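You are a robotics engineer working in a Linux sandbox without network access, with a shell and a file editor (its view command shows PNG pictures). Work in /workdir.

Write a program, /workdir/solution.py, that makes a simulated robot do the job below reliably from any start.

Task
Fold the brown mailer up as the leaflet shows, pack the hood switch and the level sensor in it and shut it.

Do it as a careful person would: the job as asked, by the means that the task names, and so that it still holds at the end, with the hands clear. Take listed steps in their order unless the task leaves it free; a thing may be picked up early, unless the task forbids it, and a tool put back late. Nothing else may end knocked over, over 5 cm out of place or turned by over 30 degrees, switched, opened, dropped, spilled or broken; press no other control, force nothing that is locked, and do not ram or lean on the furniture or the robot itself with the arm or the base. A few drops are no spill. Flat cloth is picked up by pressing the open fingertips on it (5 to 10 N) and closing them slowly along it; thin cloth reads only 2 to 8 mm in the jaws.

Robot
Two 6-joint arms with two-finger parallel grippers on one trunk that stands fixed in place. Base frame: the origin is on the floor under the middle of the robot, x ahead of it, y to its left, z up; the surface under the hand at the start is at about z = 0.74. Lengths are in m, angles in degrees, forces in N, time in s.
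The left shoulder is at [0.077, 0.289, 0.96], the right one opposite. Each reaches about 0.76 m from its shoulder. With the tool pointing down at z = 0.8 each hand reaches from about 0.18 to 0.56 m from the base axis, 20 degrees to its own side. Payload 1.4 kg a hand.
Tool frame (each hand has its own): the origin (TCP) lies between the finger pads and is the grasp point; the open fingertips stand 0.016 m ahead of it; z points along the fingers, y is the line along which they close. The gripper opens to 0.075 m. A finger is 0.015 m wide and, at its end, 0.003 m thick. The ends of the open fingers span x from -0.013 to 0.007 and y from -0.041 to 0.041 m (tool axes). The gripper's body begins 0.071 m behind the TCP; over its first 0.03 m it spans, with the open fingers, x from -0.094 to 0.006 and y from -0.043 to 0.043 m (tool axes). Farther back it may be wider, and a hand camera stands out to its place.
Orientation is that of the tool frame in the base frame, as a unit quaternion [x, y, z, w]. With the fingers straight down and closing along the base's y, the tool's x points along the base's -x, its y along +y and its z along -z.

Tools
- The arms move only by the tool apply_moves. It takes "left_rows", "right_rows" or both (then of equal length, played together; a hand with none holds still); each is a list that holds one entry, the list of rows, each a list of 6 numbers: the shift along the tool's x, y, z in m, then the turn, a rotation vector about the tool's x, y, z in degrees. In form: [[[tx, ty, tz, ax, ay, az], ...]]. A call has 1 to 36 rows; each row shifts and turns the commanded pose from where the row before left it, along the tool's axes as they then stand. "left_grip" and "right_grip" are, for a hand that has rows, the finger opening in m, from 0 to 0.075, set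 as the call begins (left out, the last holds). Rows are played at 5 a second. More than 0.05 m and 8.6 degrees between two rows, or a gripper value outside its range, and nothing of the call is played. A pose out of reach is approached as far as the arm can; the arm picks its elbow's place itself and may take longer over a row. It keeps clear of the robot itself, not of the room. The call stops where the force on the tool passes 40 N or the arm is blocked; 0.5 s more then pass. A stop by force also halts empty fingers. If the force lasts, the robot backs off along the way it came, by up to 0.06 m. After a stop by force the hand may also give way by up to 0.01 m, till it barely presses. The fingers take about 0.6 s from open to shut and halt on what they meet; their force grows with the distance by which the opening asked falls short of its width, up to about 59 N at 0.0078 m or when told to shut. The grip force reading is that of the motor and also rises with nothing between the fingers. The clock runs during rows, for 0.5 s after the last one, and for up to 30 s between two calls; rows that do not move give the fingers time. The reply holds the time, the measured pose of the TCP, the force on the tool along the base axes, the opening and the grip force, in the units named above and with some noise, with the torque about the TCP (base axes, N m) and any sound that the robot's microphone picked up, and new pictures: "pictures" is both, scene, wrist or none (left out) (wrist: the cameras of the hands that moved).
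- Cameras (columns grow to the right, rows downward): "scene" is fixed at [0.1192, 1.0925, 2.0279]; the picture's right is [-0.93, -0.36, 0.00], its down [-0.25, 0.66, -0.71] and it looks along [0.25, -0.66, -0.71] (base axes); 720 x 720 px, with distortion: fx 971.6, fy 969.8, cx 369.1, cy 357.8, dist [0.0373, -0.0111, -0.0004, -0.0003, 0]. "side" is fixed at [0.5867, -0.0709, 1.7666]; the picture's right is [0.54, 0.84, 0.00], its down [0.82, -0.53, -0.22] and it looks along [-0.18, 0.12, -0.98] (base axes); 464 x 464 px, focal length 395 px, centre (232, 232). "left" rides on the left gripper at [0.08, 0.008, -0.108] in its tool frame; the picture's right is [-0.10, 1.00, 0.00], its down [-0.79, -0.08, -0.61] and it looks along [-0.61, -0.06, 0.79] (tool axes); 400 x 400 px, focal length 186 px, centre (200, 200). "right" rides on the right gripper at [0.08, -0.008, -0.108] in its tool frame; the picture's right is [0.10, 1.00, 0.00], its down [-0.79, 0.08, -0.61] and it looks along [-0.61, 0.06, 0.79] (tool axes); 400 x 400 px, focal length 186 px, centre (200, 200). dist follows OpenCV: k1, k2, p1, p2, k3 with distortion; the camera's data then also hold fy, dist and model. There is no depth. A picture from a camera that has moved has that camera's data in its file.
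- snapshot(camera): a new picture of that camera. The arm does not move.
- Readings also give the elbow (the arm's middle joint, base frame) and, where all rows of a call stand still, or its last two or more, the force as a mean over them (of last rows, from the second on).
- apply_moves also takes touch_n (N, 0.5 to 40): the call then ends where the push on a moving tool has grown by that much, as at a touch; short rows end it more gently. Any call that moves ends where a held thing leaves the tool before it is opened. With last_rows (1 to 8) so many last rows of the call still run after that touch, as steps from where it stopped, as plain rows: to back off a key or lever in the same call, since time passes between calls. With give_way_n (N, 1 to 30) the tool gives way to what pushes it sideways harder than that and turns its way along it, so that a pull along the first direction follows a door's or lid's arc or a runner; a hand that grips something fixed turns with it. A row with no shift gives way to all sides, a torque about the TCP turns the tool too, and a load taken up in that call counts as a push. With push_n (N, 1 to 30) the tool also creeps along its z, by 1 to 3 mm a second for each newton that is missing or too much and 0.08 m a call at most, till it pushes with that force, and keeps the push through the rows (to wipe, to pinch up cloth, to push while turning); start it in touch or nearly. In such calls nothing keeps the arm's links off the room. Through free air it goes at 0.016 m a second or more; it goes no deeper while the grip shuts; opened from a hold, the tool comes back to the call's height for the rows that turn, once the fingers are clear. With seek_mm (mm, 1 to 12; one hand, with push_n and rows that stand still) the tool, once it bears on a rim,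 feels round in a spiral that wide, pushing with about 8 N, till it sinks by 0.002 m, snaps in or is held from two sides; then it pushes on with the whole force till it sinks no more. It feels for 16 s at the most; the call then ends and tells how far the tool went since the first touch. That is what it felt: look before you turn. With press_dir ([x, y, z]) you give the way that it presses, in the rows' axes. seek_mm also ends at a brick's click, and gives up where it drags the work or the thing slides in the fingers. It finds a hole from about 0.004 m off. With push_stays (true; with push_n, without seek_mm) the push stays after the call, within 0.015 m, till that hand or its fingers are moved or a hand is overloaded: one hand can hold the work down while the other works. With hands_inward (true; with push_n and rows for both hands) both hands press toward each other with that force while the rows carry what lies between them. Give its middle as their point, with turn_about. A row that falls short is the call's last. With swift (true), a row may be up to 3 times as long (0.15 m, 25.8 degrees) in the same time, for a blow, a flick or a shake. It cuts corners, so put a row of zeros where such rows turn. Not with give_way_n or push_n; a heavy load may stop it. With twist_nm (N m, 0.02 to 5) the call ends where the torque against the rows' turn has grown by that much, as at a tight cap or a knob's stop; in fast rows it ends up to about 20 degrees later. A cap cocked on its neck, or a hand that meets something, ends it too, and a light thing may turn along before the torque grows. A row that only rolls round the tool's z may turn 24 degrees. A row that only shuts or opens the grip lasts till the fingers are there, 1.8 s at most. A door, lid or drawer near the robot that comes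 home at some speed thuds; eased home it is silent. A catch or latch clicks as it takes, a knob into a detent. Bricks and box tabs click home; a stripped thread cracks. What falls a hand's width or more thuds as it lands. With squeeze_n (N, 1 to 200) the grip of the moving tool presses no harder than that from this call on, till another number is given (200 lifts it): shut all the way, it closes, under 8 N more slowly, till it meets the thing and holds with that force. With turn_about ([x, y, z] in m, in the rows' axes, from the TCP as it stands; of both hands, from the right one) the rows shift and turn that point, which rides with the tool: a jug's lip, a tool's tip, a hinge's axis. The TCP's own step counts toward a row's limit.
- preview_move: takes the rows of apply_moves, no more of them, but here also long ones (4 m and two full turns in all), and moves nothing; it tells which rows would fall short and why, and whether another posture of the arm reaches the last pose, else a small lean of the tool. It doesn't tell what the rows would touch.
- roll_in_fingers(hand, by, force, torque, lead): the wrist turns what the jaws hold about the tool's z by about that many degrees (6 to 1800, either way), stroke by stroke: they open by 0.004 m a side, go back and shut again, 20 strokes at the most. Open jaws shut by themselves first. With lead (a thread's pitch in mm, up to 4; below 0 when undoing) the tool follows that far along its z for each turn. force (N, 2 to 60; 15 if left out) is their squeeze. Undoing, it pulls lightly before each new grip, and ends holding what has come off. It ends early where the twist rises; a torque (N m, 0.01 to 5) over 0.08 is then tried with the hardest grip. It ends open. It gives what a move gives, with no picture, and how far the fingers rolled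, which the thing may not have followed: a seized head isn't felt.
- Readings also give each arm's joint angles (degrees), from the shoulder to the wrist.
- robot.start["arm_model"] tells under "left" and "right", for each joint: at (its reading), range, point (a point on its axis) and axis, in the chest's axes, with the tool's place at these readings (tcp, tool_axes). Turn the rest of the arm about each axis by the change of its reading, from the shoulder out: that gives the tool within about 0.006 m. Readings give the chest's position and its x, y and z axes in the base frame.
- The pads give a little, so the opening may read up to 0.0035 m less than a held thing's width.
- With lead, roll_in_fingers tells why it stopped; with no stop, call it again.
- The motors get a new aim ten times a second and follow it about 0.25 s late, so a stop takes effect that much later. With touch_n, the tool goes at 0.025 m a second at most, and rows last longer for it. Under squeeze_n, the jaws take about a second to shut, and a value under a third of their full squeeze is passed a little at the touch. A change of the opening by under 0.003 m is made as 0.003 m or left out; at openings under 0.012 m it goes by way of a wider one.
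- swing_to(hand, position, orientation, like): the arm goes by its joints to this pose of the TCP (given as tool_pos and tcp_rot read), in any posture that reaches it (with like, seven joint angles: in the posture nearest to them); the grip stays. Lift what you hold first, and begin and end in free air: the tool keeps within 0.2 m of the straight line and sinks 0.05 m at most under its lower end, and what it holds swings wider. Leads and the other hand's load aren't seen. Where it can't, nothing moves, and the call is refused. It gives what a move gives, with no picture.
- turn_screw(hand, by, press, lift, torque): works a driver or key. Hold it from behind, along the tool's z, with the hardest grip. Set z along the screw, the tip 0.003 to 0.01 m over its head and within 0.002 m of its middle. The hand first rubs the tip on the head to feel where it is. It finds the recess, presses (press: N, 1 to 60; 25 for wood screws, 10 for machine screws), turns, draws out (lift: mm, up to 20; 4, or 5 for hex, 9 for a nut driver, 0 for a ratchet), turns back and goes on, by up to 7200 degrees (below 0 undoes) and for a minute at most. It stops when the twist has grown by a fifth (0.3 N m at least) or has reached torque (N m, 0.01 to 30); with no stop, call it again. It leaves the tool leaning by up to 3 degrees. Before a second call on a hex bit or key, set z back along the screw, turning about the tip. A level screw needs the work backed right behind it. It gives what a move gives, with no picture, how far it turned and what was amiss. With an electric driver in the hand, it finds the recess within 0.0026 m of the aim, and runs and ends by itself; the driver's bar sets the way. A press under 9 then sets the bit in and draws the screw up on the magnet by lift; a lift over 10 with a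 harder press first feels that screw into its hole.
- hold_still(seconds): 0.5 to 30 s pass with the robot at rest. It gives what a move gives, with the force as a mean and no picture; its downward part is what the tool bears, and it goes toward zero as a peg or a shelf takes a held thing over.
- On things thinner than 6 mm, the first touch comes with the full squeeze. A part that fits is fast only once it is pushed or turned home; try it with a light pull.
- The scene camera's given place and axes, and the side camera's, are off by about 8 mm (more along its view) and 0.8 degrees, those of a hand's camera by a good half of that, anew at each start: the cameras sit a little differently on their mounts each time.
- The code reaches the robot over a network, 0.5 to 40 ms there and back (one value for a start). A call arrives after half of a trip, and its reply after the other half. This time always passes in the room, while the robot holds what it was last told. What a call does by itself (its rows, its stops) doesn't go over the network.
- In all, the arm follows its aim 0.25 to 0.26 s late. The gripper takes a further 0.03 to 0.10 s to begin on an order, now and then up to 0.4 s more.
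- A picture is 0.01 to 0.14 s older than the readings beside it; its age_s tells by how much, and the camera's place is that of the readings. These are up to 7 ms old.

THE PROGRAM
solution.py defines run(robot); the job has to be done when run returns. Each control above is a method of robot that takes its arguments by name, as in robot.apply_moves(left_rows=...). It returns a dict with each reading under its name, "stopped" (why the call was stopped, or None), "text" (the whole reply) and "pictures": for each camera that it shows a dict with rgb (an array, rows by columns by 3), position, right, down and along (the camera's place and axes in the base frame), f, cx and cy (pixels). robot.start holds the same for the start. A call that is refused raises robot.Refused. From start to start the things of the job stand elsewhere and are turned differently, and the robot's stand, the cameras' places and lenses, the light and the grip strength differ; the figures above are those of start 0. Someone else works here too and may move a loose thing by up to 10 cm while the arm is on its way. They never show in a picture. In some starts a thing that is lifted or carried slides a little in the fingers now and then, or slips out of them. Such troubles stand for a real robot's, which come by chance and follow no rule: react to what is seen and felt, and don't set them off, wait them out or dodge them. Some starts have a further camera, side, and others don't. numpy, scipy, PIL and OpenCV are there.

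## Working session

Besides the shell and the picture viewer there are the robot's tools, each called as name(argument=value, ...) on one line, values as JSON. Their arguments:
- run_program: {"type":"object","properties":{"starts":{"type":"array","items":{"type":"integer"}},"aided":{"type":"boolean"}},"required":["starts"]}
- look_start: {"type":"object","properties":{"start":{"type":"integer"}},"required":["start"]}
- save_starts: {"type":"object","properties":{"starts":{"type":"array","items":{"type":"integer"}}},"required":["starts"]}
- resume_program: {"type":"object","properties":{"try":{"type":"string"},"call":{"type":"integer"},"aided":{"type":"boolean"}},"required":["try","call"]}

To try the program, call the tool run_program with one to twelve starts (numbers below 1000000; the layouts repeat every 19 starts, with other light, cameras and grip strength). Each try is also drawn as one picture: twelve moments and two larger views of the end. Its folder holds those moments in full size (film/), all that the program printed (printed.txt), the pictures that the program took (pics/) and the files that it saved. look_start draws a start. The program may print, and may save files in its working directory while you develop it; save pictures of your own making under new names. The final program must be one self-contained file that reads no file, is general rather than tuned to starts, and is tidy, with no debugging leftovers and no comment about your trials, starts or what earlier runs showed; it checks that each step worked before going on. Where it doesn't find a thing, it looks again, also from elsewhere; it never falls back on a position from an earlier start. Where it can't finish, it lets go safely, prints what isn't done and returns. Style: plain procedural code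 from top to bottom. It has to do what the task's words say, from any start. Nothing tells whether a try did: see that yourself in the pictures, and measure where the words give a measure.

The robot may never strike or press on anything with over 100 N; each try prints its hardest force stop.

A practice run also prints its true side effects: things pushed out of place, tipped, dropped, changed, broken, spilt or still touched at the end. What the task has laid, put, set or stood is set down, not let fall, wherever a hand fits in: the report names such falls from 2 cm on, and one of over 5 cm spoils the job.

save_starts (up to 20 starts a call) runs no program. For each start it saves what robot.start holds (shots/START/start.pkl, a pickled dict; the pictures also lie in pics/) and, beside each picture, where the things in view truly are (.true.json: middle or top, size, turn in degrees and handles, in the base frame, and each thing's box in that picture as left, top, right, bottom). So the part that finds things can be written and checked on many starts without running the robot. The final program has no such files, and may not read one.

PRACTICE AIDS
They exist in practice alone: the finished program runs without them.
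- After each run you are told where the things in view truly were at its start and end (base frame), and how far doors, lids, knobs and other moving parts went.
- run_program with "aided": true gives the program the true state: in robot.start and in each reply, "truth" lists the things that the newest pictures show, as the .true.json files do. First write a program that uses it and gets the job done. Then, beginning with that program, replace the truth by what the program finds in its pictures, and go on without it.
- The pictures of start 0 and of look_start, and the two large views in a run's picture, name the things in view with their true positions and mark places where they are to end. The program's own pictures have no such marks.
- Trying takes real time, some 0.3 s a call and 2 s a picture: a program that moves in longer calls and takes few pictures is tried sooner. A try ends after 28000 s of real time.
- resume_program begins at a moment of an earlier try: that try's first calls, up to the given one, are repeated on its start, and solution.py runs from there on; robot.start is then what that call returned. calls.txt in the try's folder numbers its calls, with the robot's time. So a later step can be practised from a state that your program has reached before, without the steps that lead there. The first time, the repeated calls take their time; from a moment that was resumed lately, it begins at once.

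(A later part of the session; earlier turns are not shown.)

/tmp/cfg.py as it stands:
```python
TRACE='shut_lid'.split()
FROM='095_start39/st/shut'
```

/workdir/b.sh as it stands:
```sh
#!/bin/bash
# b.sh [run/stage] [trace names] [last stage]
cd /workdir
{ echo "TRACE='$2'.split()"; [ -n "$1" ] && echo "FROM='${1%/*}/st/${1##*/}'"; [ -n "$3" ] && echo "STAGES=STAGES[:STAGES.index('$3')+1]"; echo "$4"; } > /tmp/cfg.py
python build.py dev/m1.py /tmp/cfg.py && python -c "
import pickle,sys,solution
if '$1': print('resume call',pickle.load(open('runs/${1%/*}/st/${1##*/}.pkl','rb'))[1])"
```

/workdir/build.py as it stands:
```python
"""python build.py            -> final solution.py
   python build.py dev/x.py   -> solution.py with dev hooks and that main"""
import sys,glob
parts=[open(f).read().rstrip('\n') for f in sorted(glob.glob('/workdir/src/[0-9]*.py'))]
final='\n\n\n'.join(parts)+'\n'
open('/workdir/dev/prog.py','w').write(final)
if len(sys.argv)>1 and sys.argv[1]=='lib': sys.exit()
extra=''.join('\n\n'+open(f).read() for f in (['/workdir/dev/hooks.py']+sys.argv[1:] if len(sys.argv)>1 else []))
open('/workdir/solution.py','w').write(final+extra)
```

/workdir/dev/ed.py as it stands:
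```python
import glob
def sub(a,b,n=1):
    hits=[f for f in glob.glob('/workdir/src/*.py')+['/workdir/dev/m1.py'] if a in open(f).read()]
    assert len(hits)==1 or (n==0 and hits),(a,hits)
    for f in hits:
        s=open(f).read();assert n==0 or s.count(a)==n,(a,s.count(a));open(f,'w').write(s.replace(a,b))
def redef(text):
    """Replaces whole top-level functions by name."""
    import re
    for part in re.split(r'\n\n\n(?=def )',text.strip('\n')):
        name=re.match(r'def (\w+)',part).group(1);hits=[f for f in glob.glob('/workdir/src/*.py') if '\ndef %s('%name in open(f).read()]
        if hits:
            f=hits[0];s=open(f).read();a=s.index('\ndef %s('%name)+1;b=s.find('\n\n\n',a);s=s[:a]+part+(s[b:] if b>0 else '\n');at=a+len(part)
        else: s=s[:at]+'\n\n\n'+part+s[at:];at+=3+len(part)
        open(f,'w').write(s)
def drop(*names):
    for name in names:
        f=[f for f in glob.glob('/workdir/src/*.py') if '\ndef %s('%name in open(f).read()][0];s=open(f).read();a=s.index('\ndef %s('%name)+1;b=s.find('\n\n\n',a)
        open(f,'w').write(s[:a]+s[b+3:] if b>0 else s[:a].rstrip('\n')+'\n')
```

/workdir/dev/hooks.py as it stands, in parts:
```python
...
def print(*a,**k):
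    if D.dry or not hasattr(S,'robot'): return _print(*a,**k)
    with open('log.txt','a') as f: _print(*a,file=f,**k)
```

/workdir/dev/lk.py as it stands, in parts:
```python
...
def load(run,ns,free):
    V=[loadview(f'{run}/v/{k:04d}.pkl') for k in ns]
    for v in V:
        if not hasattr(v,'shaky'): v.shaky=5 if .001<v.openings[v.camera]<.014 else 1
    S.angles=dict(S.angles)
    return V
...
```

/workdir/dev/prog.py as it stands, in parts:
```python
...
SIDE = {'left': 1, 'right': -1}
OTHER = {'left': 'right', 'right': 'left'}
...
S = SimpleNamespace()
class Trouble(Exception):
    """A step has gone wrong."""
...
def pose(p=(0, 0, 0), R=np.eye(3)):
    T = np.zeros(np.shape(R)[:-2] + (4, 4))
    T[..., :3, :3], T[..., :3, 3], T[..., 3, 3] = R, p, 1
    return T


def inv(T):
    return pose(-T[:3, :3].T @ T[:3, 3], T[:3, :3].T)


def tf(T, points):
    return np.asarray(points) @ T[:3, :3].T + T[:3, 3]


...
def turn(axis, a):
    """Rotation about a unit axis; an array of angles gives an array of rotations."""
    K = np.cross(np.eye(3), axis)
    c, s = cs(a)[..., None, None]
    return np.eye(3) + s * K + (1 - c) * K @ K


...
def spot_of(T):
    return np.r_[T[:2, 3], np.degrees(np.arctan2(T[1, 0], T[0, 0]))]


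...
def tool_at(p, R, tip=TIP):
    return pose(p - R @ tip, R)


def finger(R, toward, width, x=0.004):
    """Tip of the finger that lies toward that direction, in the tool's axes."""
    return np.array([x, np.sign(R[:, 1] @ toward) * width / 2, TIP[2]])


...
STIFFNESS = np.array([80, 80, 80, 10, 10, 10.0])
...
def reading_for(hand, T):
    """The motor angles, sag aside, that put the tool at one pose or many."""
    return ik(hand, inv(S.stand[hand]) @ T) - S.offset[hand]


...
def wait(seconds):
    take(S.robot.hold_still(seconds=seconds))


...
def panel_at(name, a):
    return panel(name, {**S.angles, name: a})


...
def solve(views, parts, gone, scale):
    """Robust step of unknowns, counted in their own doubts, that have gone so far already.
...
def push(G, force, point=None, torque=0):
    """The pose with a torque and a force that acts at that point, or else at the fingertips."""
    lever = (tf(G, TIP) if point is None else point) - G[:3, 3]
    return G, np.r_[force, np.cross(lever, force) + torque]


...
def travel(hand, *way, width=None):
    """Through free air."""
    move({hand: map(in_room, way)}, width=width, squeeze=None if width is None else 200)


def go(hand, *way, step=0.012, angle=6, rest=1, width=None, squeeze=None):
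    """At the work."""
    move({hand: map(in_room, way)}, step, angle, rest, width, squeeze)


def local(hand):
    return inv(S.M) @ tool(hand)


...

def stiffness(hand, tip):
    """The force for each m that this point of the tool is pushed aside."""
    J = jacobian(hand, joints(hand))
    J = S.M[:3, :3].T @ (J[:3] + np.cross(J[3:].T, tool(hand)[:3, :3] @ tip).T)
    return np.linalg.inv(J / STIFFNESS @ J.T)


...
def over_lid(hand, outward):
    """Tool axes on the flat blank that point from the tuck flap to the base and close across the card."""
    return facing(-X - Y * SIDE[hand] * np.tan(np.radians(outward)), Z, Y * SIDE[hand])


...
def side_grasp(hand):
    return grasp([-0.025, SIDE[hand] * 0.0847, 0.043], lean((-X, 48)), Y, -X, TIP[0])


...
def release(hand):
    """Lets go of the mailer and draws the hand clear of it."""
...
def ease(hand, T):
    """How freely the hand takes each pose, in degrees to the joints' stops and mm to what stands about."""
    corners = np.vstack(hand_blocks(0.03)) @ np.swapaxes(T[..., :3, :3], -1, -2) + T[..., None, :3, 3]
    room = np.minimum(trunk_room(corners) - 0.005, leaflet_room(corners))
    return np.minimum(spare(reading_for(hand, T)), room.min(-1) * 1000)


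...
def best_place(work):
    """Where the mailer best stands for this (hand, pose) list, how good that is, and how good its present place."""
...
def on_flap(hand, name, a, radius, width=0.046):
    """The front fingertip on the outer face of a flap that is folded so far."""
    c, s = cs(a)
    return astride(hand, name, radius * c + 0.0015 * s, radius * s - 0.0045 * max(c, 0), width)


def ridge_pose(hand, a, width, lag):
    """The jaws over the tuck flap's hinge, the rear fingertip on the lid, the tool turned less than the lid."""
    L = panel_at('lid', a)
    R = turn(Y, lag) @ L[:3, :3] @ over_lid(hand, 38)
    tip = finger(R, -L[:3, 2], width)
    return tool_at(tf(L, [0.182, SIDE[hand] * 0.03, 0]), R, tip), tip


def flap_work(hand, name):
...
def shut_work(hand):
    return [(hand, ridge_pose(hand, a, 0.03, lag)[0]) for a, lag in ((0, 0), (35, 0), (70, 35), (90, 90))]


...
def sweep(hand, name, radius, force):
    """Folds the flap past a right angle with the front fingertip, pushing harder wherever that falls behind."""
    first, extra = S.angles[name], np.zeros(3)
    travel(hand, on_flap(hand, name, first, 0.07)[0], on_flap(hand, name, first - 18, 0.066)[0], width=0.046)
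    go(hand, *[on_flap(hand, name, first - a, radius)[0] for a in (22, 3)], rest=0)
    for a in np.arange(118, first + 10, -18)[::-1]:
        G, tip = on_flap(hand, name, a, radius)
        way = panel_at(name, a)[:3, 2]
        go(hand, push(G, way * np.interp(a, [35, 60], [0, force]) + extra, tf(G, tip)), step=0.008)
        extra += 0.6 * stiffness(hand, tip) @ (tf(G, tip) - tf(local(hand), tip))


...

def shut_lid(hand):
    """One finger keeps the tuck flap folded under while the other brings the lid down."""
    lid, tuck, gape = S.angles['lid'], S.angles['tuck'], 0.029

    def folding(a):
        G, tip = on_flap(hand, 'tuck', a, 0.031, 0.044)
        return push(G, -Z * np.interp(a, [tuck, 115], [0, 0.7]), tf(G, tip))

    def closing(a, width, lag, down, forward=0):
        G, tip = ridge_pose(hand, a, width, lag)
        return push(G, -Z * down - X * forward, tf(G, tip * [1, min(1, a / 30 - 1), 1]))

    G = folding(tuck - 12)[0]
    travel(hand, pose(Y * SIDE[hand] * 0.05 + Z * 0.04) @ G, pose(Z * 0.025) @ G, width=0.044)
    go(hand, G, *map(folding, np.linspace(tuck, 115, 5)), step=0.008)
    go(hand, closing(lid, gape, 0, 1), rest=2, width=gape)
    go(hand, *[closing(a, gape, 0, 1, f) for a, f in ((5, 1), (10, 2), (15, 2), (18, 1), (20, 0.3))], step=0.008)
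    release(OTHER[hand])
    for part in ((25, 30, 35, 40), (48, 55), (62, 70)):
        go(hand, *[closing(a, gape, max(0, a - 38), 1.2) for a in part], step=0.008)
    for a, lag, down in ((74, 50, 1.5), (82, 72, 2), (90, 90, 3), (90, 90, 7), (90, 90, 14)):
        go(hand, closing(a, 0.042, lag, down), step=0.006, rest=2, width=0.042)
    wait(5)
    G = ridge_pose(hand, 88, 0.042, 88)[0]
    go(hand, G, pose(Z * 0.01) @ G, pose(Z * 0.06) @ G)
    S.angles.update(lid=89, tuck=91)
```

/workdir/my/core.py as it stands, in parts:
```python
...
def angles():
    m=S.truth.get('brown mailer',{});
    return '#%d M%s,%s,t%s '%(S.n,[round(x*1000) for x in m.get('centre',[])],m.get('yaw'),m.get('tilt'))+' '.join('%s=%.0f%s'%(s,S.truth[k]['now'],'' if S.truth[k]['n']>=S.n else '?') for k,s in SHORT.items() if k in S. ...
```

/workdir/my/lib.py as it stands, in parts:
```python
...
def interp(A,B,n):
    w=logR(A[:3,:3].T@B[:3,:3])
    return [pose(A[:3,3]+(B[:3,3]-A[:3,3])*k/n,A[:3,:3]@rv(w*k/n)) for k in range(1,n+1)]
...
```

resume_program(try="095_start39", call=360, aided=true)

```text
start 39: the program ran to its end; ended at 637 s after 40 calls; force stops 0; side effects: none; picture: runs/097_start39/film.png
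truly, at the start (base frame, m): brown mailer middle [0.371, -0.105, 0.741], turned -101.0 degrees; hood switch middle [0.504, 0.081, 0.748], turned -116.0 degrees; brown mailer inside top [0.375, -0.106, 0.743], turned -101.0 degrees; level sensor middle [0.373, -0.487, 0.748], turned -95.0 degrees; brown mailer right wall top middle [0.343, -0.249, 0.741], turned to -0.0 degrees (shut 90.0, open 0.0); brown mailer right inner wall middle [0.337, -0.278, 0.741], turned to -0.0 degrees (shut 90.0, open 0.0); brown mailer right outer wall middle [0.349, -0.219, 0.741], turned to -0.0 degrees (shut 90.0, open 0.0); brown mailer right front ear middle [0.277, -0.194, 0.741], turned to -0.0 degrees (shut 90.0, open 0.0); brown mailer right back ear middle [0.424, -0.224, 0.741], turned to 0.0 degrees (shut 90.0, open 0.0); brown mailer front wall middle [0.297, -0.09, 0.741], turned to 0.0 degrees (shut 90.0, open 0.0); brown mailer back wall middle [0.447, -0.12, 0.741], turned to -0.0 degrees (shut 90.0, open 0.0); brown mailer right lid wing middle [0.501, -0.229, 0.741], turned to 0.0 degrees (shut 90.0, open 0.0); brown mailer lid middle [0.52, -0.134, 0.741], turned to -0.0 degrees (shut 90.0, open 0.0); brown mailer left front ear middle [0.319, 0.014, 0.741], turned to -0.0 degrees (shut 90.0, open 0.0); brown mailer left outer wall middle [0.394, 0.009, 0.741], turned to -0.0 degrees (shut 90.0, open 0.0); brown mailer left back ear middle [0.466, -0.015, 0.741], turned to 0.0 degrees (shut 90.0, open 0.0)
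truly, at the end (base frame, m): brown mailer middle [0.398, 0.036, 0.741], turned -111.0 degrees; hood switch middle [0.417, 0.07, 0.751], turned -20.0 degrees; brown mailer inside top [0.401, 0.035, 0.743], turned -111.0 degrees; level sensor middle [0.38, 0.013, 0.751], turned -51.0 degrees; brown mailer right lid wing middle [0.368, -0.034, 0.809], turned to 91.8 degrees (shut 90.0, open 0.0); brown mailer left lid wing middle [0.423, 0.109, 0.809], turned to 90.6 degrees (shut 90.0, open 0.0); brown mailer right wall top middle [0.367, -0.043, 0.796], turned to 90.5 degrees (shut 90.0, open 0.0); brown mailer left wall top middle [0.428, 0.116, 0.796], turned to 90.7 degrees (shut 90.0, open 0.0); brown mailer right outer wall middle [0.366, -0.046, 0.769], turned to 89.5 degrees (shut 90.0, open 0.0); brown mailer left outer wall middle [0.43, 0.119, 0.769], turned to 89.5 degrees (shut 90.0, open 0.0); brown mailer left front ear middle [0.403, 0.125, 0.767], turned to 89.4 degrees (shut 90.0, open 0.0); brown mailer right inner wall middle [0.368, -0.04, 0.77], turned to 88.7 degrees (shut 90.0, open 0.0); brown mailer left inner wall middle [0.427, 0.112, 0.77], turned to 88.6 degrees (shut 90.0, open 0.0); brown mailer right front ear middle [0.341, -0.033, 0.767], turned to 89.4 degrees (shut 90.0, open 0.0); brown mailer right back ear middle [0.393, -0.053, 0.767], turned to 89.4 degrees (shut 90.0, open 0.0); brown mailer left back ear middle [0.454, 0.106, 0.767], turned to 89.5 degrees (shut 90.0, open 0.0)
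truly, parts that move: brown mailer right wall top turns from 90 (shut) to 0 (open) degrees: -0 at the start, -0 to 98.5 on the way, 90.5 at the end; brown mailer right inner wall turns from 90 (shut) to 0 (open) degrees: -0 at the start, -0 to 108.1 on the way, 88.7 at the end; brown mailer right outer wall turns from 90 (shut) to 0 (open) degrees: -0 at the start, -0 to 90.5 on the way, 89.5 at the end; brown mailer right front ear turns from 90 (shut) to 0 (open) degrees: -0 at the start, -27.2 to 161 on the way, 89.4 at the end; brown mailer right back ear turns from 90 (shut) to 0 (open) degrees: 0 at the start, -29 to 171.8 on the way, 89.4 at the end; brown mailer front wall turns from 90 (shut) to 0 (open) degrees: 0 at the start, 0 to 92.9 on the way, 90.8 at the end; brown mailer back wall turns from 90 (shut) to 0 (open) degrees: -0 at the start, -0 to 147.3 on the way, 91.1 at the end; brown mailer right lid wing turns from 90 (shut) to 0 (open) degrees: 0 at the start, -4.7 to 166.1 on the way, 91.8 at the end
#400 637s lid 0.88 [398 36 -21] e[-0 -2 0.0]
```

```bash
cd /workdir && cat $(ls -d runs/* | tail -1)/log.txt | cut -c1-150 | head -26
```

```text
  #363 r [72 -26 196] [28 -27 196] L39 w44.0/0 F -7 -8 -4  F=90 B=90 tuck=61 lfe=90 lbe=90 lw=91 lo=90 lt=92 li=89 rfe=89 rbe=89 rw=92 ro=90 rt=90 ri=
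  #365 r [59 -31 142] [15 -31 143] L38 w44.0/1 F -1 0 7  lid=4 tuck=106
  #367 r [47 -30 137] [18 -30 138] L38 w29.5/1 F 8 5 2  tuck=117
  #369 r [21 -30 135] [-7 -30 125] L42 w29.5/2 F 4 6 2  lid=19
  #371 l [-27 81 42] L48 w9.0/33 F 1 -1 0 
  #373 l [-27 73 42] [-27 99 42] L48 w26.0/0 F 0 1 0 
  #375 l [-35 198 103] [-35 224 104] L48 w26.0/0 F 1 -1 -6 
  #377 r [-3 -28 121] [-26 -28 103] L52 w29.5/2 F 1 0 8  lid=38
  #379 r [-18 -27 107] [-41 -27 88] L53 w29.5/2 F 1 0 8  lid=52 tuck=105
  #381 r [-29 -28 87] [-52 -28 69] L52 w29.5/1 F 1 -1 6  lid=68 tuck=88
  #383 r [-25 -27 87] [-63 -26 69] L46 w42.5/0 F 0 0 -4  tuck=70
  #385 r [-22 -27 73] [-64 -27 64] L40 w42.5/1 F -3 -7 3  lid=78 tuck=68
  #387 r [-23 -28 64] [-65 -28 63] L39 w42.2/1 F -6 -7 6  lid=84 tuck=57
  #389 r [-24 -29 62] [-66 -29 61] L38 w42.2/0 F -3 -8 9  tuck=52
  #391 r [-26 -32 58] [-68 -33 57] L37 w42.5/0 F 2 1 18  F=91 lid=86 tuck=46
  #394 r [-20 -31 122] [-62 -33 122] L38 w42.2/0 F -1 0 -4  lid=52 tuck=54
#397 630s lid,tuck 0.89 [398 36 -21] e[-0 -2 0.1]
#400 637s lid 0.88 [398 36 -21] e[-0 -2 0.0]
```

```bash
cd /workdir && PYTHONPATH=dev python - <<'E'
from ed import *
redef('''
def ridge_pose(hand, a, width, lag):
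    """The jaws over the tuck flap's hinge, the rear fingertip on the lid, the tool turned less than the lid."""
    L = panel_at('lid', a)
    R = turn(Y, lag) @ L[:3, :3] @ over_lid(hand, 38)
    tip = finger(R, -L[:3, 2], width)
    return tool_at(tf(L, [np.interp(lag, [0, 24, 55, 90], [0.182, 0.171, 0.171, 0.178]), SIDE[hand] * 0.03, 0]), R, tip), tip
''')
sub("""    for part in ((25, 30, 35, 40), (48, 55), (62, 70)):""","""    for part in ((25, 30, 35, 40), (48, 55), (61, 67)):""")
sub("((74, 50, 1.5), (82, 72, 2),","((69, 52, 1.5), (80, 72, 2),")
E
./b.sh 095_start39/shut "shut_lid"
```

```text
resume call 360
```

resume_program(try="095_start39", call=360, aided=true)

```text
start 39: the program ran to its end; ended at 637 s after 40 calls; force stops 0; side effects: none; picture: runs/098_start39/film.png
truly, at the start (base frame, m): brown mailer middle [0.371, -0.105, 0.741], turned -101.0 degrees; hood switch middle [0.504, 0.081, 0.748], turned -116.0 degrees; brown mailer inside top [0.375, -0.106, 0.743], turned -101.0 degrees; level sensor middle [0.373, -0.487, 0.748], turned -95.0 degrees; brown mailer right wall top middle [0.343, -0.249, 0.741], turned to -0.0 degrees (shut 90.0, open 0.0); brown mailer right inner wall middle [0.337, -0.278, 0.741], turned to -0.0 degrees (shut 90.0, open 0.0); brown mailer right outer wall middle [0.349, -0.219, 0.741], turned to -0.0 degrees (shut 90.0, open 0.0); brown mailer right front ear middle [0.277, -0.194, 0.741], turned to -0.0 degrees (shut 90.0, open 0.0); brown mailer right back ear middle [0.424, -0.224, 0.741], turned to 0.0 degrees (shut 90.0, open 0.0); brown mailer front wall middle [0.297, -0.09, 0.741], turned to 0.0 degrees (shut 90.0, open 0.0); brown mailer back wall middle [0.447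, -0.12, 0.741], turned to -0.0 degrees (shut 90.0, open 0.0); brown mailer right lid wing middle [0.501, -0.229, 0.741], turned to 0.0 degrees (shut 90.0, open 0.0); brown mailer lid middle [0.52, -0.134, 0.741], turned to -0.0 degrees (shut 90.0, open 0.0); brown mailer left front ear middle [0.319, 0.014, 0.741], turned to -0.0 degrees (shut 90.0, open 0.0); brown mailer left outer wall middle [0.394, 0.009, 0.741], turned to -0.0 degrees (shut 90.0, open 0.0); brown mailer left back ear middle [0.466, -0.015, 0.741], turned to 0.0 degrees (shut 90.0, open 0.0)
truly, at the end (base frame, m): brown mailer middle [0.409, 0.035, 0.741], turned -109.0 degrees; hood switch middle [0.427, 0.071, 0.751], turned -17.0 degrees; brown mailer inside top [0.413, 0.033, 0.743], turned -109.0 degrees; level sensor middle [0.394, 0.01, 0.751], turned -48.0 degrees; brown mailer left lid wing middle [0.433, 0.108, 0.809], turned to 90.6 degrees (shut 90.0, open 0.0); brown mailer right lid wing middle [0.382, -0.037, 0.809], turned to 91.8 degrees (shut 90.0, open 0.0); brown mailer left wall top middle [0.437, 0.115, 0.796], turned to 90.9 degrees (shut 90.0, open 0.0); brown mailer right wall top middle [0.381, -0.046, 0.796], turned to 90.5 degrees (shut 90.0, open 0.0); brown mailer left outer wall middle [0.439, 0.118, 0.769], turned to 89.5 degrees (shut 90.0, open 0.0); brown mailer right outer wall middle [0.38, -0.049, 0.769], turned to 89.5 degrees (shut 90.0, open 0.0); brown mailer left inner wall middle [0.436, 0.112, 0.77], turned to 88.4 degrees (shut 90.0, open 0.0); brown mailer right inner wall middle [0.382, -0.042, 0.77], turned to 88.7 degrees (shut 90.0, open 0.0); brown mailer tuck flap middle [0.361, 0.052, 0.845], turned to 55.5 degrees (shut 90.0, open 0.0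); brown mailer lid middle [0.419, 0.032, 0.825], turned to 52.3 degrees (shut 90.0, open 0.0); brown mailer front wall middle [0.363, 0.051, 0.769], turned to 90.8 degrees (shut 90.0, open 0.0); brown mailer back wall middle [0.455, 0.019, 0.769], turned to 91.1 degrees (shut 90.0, open 0.0)
truly, parts that move: brown mailer right wall top turns from 90 (shut) to 0 (open) degrees: -0 at the start, -0 to 90.5 on the way, 90.5 at the end; brown mailer right inner wall turns from 90 (shut) to 0 (open) degrees: -0 at the start, -0 to 88.7 on the way, 88.7 at the end; brown mailer right outer wall turns from 90 (shut) to 0 (open) degrees: -0 at the start, -0 to 89.5 on the way, 89.5 at the end; brown mailer right front ear turns from 90 (shut) to 0 (open) degrees: -0 at the start, -0 to 89.4 on the way, 89.4 at the end; brown mailer right back ear turns from 90 (shut) to 0 (open) degrees: 0 at the start, 0 to 0 on the way, 0 at the end; brown mailer front wall turns from 90 (shut) to 0 (open) degrees: 0 at the start, 0 to 91.4 on the way, 90.8 at the end; brown mailer back wall turns from 90 (shut) to 0 (open) degrees: -0 at the start, -0 to 91.4 on the way, 91.1 at the end; brown mailer right lid wing turns from 90 (shut) to 0 (open) degrees: 0 at the start, 0 to 91.8 on the way, 91.8 at the end
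#400 637s lid 0.85 [409 35 -19] e[0 -2 0.1]
```

```bash
cd /workdir && cat $(ls -d runs/* | tail -1)/log.txt | cut -c1-150 | tail -n +8
```

```text
  #377 r [-2 -29 120] [-26 -29 102] L52 w29.5/2 F 2 0 7  lid=38
  #379 r [-14 -28 107] [-37 -28 88] L54 w29.5/2 F 0 1 7  lid=51 tuck=111
  #381 r [-21 -28 98] [-43 -27 79] L55 w29.5/2 F 2 0 7  lid=59 tuck=104
  #383 r [-20 -26 91] [-60 -26 78] L44 w42.5/1 F -3 -6 3  lid=63 tuck=70
  #385 r [-25 -29 75] [-67 -29 68] L40 w42.5/0 F -4 -6 3  lid=76
  #387 r [-26 -29 65] [-69 -29 63] L39 w42.5/0 F -4 -4 5  lid=84 tuck=59
  #389 r [-28 -30 62] [-70 -30 61] L39 w42.5/1 F 2 1 10  tuck=54
  #391 r [-29 -33 58] [-72 -34 57] L38 w42.5/1 F 2 1 15  F=91 lid=86 tuck=47
  #394 r [-28 -33 122] [-71 -35 121] L38 w42.5/0 F 0 -1 -5  lid=52 tuck=56
#397 630s lid,tuck 0.85 [409 35 -19] e[0 -2 0.1]
#400 637s lid 0.85 [409 35 -19] e[0 -2 0.1]
```

```bash
cd /workdir && cat > /tmp/t.py <<'E'
exec(open('/workdir/dev/off.py').read())
def ridge(hand,a,lag,o):
    L = panel_at('lid', a);R = turn(Y, lag) @ L[:3, :3] @ over_lid(hand, o)
    return tool_at(tf(L, [.18, SIDE[hand] * 0.03, 0]), R, finger(R, -L[:3, 2], .03))
A=pickle.load(open('/workdir/runs/095_start39/st/shut.pkl','rb'))[0]['angles']
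for n,st in ((39,'back'),(36,'lay')):
    d,_,_=pickle.load(open(f'/workdir/runs/095_start{n}/st/{st}.pkl','rb'));vars(S).update(d);h='left';o='right';S.angles=A
    if n==36: vars(S).update({k:v for k,v in pickle.load(open('/tmp/S36.pkl','rb')).items() if k in('table','leaflet')})
    for out in (20,38,55):
      for top in (38,52,66):
        W=[(h,ridge(h,a,lag,out)) for a,lag in ((0,0),(35,0),(top,0),(68,68-top),(90,90))]+[(o,side_grasp(o)),(o,pose(Z*.04-X*.02)@side_grasp(o))]
        T,g,_=best_place(W);print(n,out,top,spot_of(T),round(g,1),[int(ease(a,T@G)) for a,G in W],np.degrees(reading_for(h,T@W[3][1])).round())
E
python /tmp/t.py
```

```text
39 20 38 [ 0.4    0.041 12.064] 21.2 [25, 44, 44, 39, 37, 42, 30] [ 52.  18. 135.  -8. 111. -41.]
39 20 52 [ 0.398  0.036 12.853] 21.1 [25, 44, 36, 34, 36, 41, 30] [ 58.  25. 140. -27. 125. -45.]
39 20 66 [ 0.45   0.08  18.439] 17.5 [21, 42, 28, 27, 34, 39, 40] [ 51.  38. 142. -55. 132. -59.]
39 38 38 [0.41  0.001 6.845] 22.9 [28, 40, 37, 31, 40, 37, 32] [ 46.  19. 143. -31.  90. -52.]
39 38 52 [ 0.408 -0.018  8.329] 22.2 [27, 42, 30, 29, 39, 34, 32] [ 54.  28. 145. -51. 104. -56.]
39 38 66 [ 0.464 -0.021 19.718] 18.3 [23, 41, 26, 26, 34, 44, 43] [ 55.  44. 132. -62. 121. -63.]
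39 55 38 [ 0.42  -0.017  1.427] 23.0 [30, 37, 35, 29, 41, 37, 34] [ 35.  26. 146. -49.  62. -59.]
39 55 52 [ 0.431  0.009 -6.591] 20.0 [23, 42, 28, 24, 34, 45, 33] [ 26.  34. 149. -64.  51. -75.]
39 55 66 [ 0.456 -0.129 19.986] 16.2 [27, 38, 23, 23, 35, 37, 34] [ 59.  53. 119. -65. 110. -65.]
36 20 38 [ 0.402  0.036 10.631] 21.6 [25, 45, 43, 38, 37, 41, 30] [ 53.  17. 136. -11. 110. -40.]
36 20 52 [ 0.401  0.03  11.802] 21.5 [25, 44, 35, 34, 37, 39, 31] [ 59.  24. 141. -29. 125. -43.]
36 20 66 [ 0.451  0.069 18.304] 18.0 [22, 42, 28, 27, 34, 40, 42] [ 53.  37. 141. -56. 134. -56.]
36 38 38 [ 0.413 -0.004  5.809] 23.0 [28, 39, 36, 31, 40, 36, 33] [ 47.  18. 144. -34.  90. -51.]
36 38 52 [ 0.41  -0.023  7.058] 22.1 [28, 42, 30, 28, 40, 32, 31] [ 55.  27. 146. -54. 104. -55.]
36 38 66 [ 0.463 -0.035 20.065] 18.2 [24, 40, 26, 25, 35, 44, 41] [ 58.  44. 130. -62. 124. -60.]
36 55 38 [ 0.422 -0.021  0.028] 22.8 [30, 36, 34, 28, 40, 36, 35] [ 35.  25. 147. -52.  61. -59.]
36 55 52 [ 0.434  0.023 -9.585] 19.4 [22, 38, 26, 24, 32, 42, 32] [ 22.  32. 151. -64.  44. -79.]
36 55 66 [ 0.459 -0.14  21.629] 15.6 [28, 37, 23, 22, 35, 37, 34] [ 62.  53. 117. -65. 114. -63.]
```

```bash
cd /workdir && PYTHONPATH=dev python - <<'E'
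from ed import *
sub("def stiffness(hand, tip):","def compliance(hand, tip):")
sub('"""The force for each m that this point of the tool is pushed aside."""','"""How far this point of the tool gives way to each N."""')
sub("return np.linalg.inv(J / STIFFNESS @ J.T)","return J / STIFFNESS @ J.T")
sub("0.6 * stiffness(hand, tip) @ (tf(G, tip) - tf(local(hand), tip))","0.6 * np.linalg.solve(compliance(hand, tip), tf(G, tip) - tf(local(hand), tip))")
sub("np.interp(lag, [0, 24, 55, 90], [0.182, 0.171, 0.171, 0.178])","0.181")
sub("((0, 0), (35, 0), (70, 35), (90, 90))","((0, 0), (54, 0), (70, 16), (90, 90))")
redef('''
def shut_lid(hand):
    """One finger keeps the tuck flap folded under while the other brings the lid down."""
    lid, tuck, gape, extra = S.angles['lid'], S.angles['tuck'], 0.029, 0

    def folding(a):
        G, tip = on_flap(hand, 'tuck', a, 0.031, 0.044)
        return push(G, -Z * np.interp(a, [tuck, 115], [0, 0.7]), tf(G, tip))

    def closing(a, width, lag, down, forward=0):
        G, tip = ridge_pose(hand, a, width, lag)
        return push(G, -Z * down - X * forward, tf(G, tip * [1, min(1, a / 30 - 1), 1]))

    G = folding(tuck - 12)[0]
    travel(hand, pose(Y * SIDE[hand] * 0.05 + Z * 0.04) @ G, pose(Z * 0.025) @ G, width=0.044)
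    go(hand, G, *map(folding, np.linspace(tuck, 115, 5)), step=0.008)
    go(hand, closing(lid, gape, 0, 1), rest=2, width=gape)
    go(hand, *[closing(a, gape, 0, 1, f) for a, f in ((5, 1), (10, 2), (15, 2), (18, 1), (20, 0.3))], step=0.008)
    release(OTHER[hand])
    for a in (30, 40, 48, 55, 62, 67, 68):
        lag = max(0, a - 54)
        go(hand, closing(a, gape, lag, a / 25 + extra), step=0.008)
        G, tip = ridge_pose(hand, a, gape, lag)
        behind = tf(local(hand), tip)[2] - tf(G, tip)[2]
        extra += 0.6 * behind / compliance(hand, tip)[2, 2]
    if behind > 0.009:
        raise Trouble('the lid does not come down')
    for a, lag, down in ((72, 50, 3), (82, 72, 3.5), (90, 90, 4), (90, 90, 8), (90, 90, 12)):
        go(hand, closing(a, 0.042, lag, down + extra), step=0.006, rest=2, width=0.042)
    wait(5)
    G = ridge_pose(hand, 88, 0.042, 88)[0]
    go(hand, G, pose(Z * 0.01) @ G, pose(Z * 0.06) @ G)
    S.angles.update(lid=89, tuck=91)
''')
E
./b.sh 095_start39/wing2 "shut_lid"
```

```text
resume call 326
```

resume_program(try="095_start39", call=326, aided=true)

```text
start 39: the program ran to its end; ended at 645 s after 84 calls; force stops 0; side effects: none; picture: runs/099_start39/film.png
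truly, at the start (base frame, m): brown mailer middle [0.371, -0.105, 0.741], turned -101.0 degrees; hood switch middle [0.504, 0.081, 0.748], turned -116.0 degrees; brown mailer inside top [0.375, -0.106, 0.743], turned -101.0 degrees; level sensor middle [0.373, -0.487, 0.748], turned -95.0 degrees; brown mailer right wall top middle [0.343, -0.249, 0.741], turned to -0.0 degrees (shut 90.0, open 0.0); brown mailer right inner wall middle [0.337, -0.278, 0.741], turned to -0.0 degrees (shut 90.0, open 0.0); brown mailer right outer wall middle [0.349, -0.219, 0.741], turned to -0.0 degrees (shut 90.0, open 0.0); brown mailer right front ear middle [0.277, -0.194, 0.741], turned to -0.0 degrees (shut 90.0, open 0.0); brown mailer right back ear middle [0.424, -0.224, 0.741], turned to 0.0 degrees (shut 90.0, open 0.0); brown mailer front wall middle [0.297, -0.09, 0.741], turned to 0.0 degrees (shut 90.0, open 0.0); brown mailer back wall middle [0.447, -0.12, 0.741], turned to -0.0 degrees (shut 90.0, open 0.0); brown mailer right lid wing middle [0.501, -0.229, 0.741], turned to 0.0 degrees (shut 90.0, open 0.0); brown mailer lid middle [0.52, -0.134, 0.741], turned to -0.0 degrees (shut 90.0, open 0.0); brown mailer left front ear middle [0.319, 0.014, 0.741], turned to -0.0 degrees (shut 90.0, open 0.0); brown mailer left outer wall middle [0.394, 0.009, 0.741], turned to -0.0 degrees (shut 90.0, open 0.0); brown mailer left back ear middle [0.466, -0.015, 0.741], turned to 0.0 degrees (shut 90.0, open 0.0)
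truly, at the end (base frame, m): brown mailer middle [0.44, 0.034, 0.741], turned -108.0 degrees; hood switch middle [0.457, 0.071, 0.751], turned -17.0 degrees; brown mailer inside top [0.444, 0.033, 0.743], turned -108.0 degrees; level sensor middle [0.423, 0.012, 0.751], turned -48.0 degrees; brown mailer right wall top middle [0.414, -0.047, 0.796], turned to 90.5 degrees (shut 90.0, open 0.0); brown mailer left wall top middle [0.466, 0.116, 0.797], turned to 90.3 degrees (shut 90.0, open 0.0); brown mailer right outer wall middle [0.413, -0.05, 0.769], turned to 89.5 degrees (shut 90.0, open 0.0); brown mailer left outer wall middle [0.467, 0.119, 0.769], turned to 89.5 degrees (shut 90.0, open 0.0); brown mailer right lid wing middle [0.418, -0.039, 0.774], turned to 90.5 degrees (shut 90.0, open 0.0); brown mailer right front ear middle [0.387, -0.038, 0.768], turned to 89.4 degrees (shut 90.0, open 0.0); brown mailer left front ear middle [0.439, 0.124, 0.768], turned to 89.4 degrees (shut 90.0, open 0.0); brown mailer right inner wall middle [0.415, -0.043, 0.77], turned to 88.7 degrees (shut 90.0, open 0.0); brown mailer left lid wing middle [0.464, 0.107, 0.774], turned to 90.6 degrees (shut 90.0, open 0.0); brown mailer left inner wall middle [0.465, 0.112, 0.77], turned to 88.9 degrees (shut 90.0, open 0.0); brown mailer right back ear middle [0.44, -0.055, 0.767], turned to 89.4 degrees (shut 90.0, open 0.0); brown mailer left back ear middle [0.492, 0.107, 0.767], turned to 89.4 degrees (shut 90.0, open 0.0)
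truly, parts that move: brown mailer right wall top turns from 90 (shut) to 0 (open) degrees: -0 at the start, -0 to 98.5 on the way, 90.5 at the end; brown mailer right inner wall turns from 90 (shut) to 0 (open) degrees: -0 at the start, -0 to 108.1 on the way, 88.7 at the end; brown mailer right outer wall turns from 90 (shut) to 0 (open) degrees: -0 at the start, -0 to 90.5 on the way, 89.5 at the end; brown mailer right front ear turns from 90 (shut) to 0 (open) degrees: -0 at the start, -27.2 to 161 on the way, 89.4 at the end; brown mailer right back ear turns from 90 (shut) to 0 (open) degrees: 0 at the start, -29 to 171.8 on the way, 89.4 at the end; brown mailer front wall turns from 90 (shut) to 0 (open) degrees: 0 at the start, 0 to 92.9 on the way, 89.1 at the end; brown mailer back wall turns from 90 (shut) to 0 (open) degrees: -0 at the start, -0 to 147.3 on the way, 91.3 at the end; brown mailer right lid wing turns from 90 (shut) to 0 (open) degrees: 0 at the start, -4.7 to 164.3 on the way, 90.5 at the end
#410 645s lid 0.77 [440 34 -18] e[-0 -2 0.0] lfe=89/79 rt=90/86
```

```bash
cd /workdir && cat $(ls -d runs/* | tail -1)/log.txt | cut -c1-150 | grep -v " l \["
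```

```text
#334 561s  0.83 [441 39 -16] e[-1 -1 -0.0] F=90/90 B=91/91 tuck=61/62 lfe=90/85 lbe=90/89 lw=91/91 lo=90/89 lt=90/90 li=90/90 rt=90/88 ri=89/88
#344 573s rw 0.86 [440 39 -16] e[1 -1 -0.2] lfe=90/85 rw=25/26 ro=90/88
#362 597s rw 0.86 [440 39 -16] e[-0 -2 -0.1] lfe=90/85 rw=90/91 rt=90/86
  #365 r [74 -25 197] [30 -26 197] L39 w44.0/0 F -10 -10 -4  rfe=89 rbe=89
  #367 r [61 -34 143] [17 -34 144] L38 w44.0/0 F 0 0 7  lid=3 tuck=106
  #369 r [48 -31 139] [18 -31 139] L38 w29.5/1 F 8 6 3  tuck=115
  #371 r [22 -32 135] [-6 -31 125] L42 w29.5/1 F 6 5 2  lid=18 tuck=117
  #379 r [10 -31 130] [-16 -31 115] L48 w29.5/2 F 3 5 2  lid=27
  #381 r [-6 -29 116] [-29 -30 98] L53 w29.5/2 F 0 0 7  lid=42
  #383 r [-20 -30 102] [-40 -31 80] L57 w29.5/1 F 0 1 6  lid=56 tuck=110
  #385 r [-27 -30 94] [-45 -31 71] L61 w29.5/1 F 0 1 5  lid=63 tuck=105
  #387 r [-28 -30 93] [-45 -31 70] L62 w29.5/2 F 1 1 7 
  #389 r [-28 -30 91] [-45 -30 67] L63 w29.5/1 F 1 -1 7  lid=65
  #391 r [-29 -31 90] [-46 -30 66] L63 w29.5/1 F 1 0 7 
  #393 r [-22 -30 87] [-61 -29 71] L44 w42.5/1 F 0 0 -3  lid=67
  #395 r [-24 -31 66] [-66 -32 58] L39 w42.5/1 F -4 -6 3  lid=84 tuck=96
  #397 r [-25 -31 55] [-67 -32 55] L37 w42.5/1 F -5 -6 4  lid=92 tuck=88
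  #399 r [-25 -31 56] [-67 -32 55] L37 w42.5/1 F 5 4 1 
  #401 r [-25 -32 55] [-68 -32 54] L37 w42.5/1 F 5 4 6 
  #404 r [-29 -27 121] [-71 -28 121] L38 w42.2/0 F -1 0 -5 
#407 638s lid,tuck 0.77 [440 34 -18] e[-0 -2 0.0] lid=92/97 tuck=88/72 lfe=89/82 rt=90/86
#410 645s lid 0.77 [440 34 -18] e[-0 -2 0.0] lfe=89/79 rt=90/86
```

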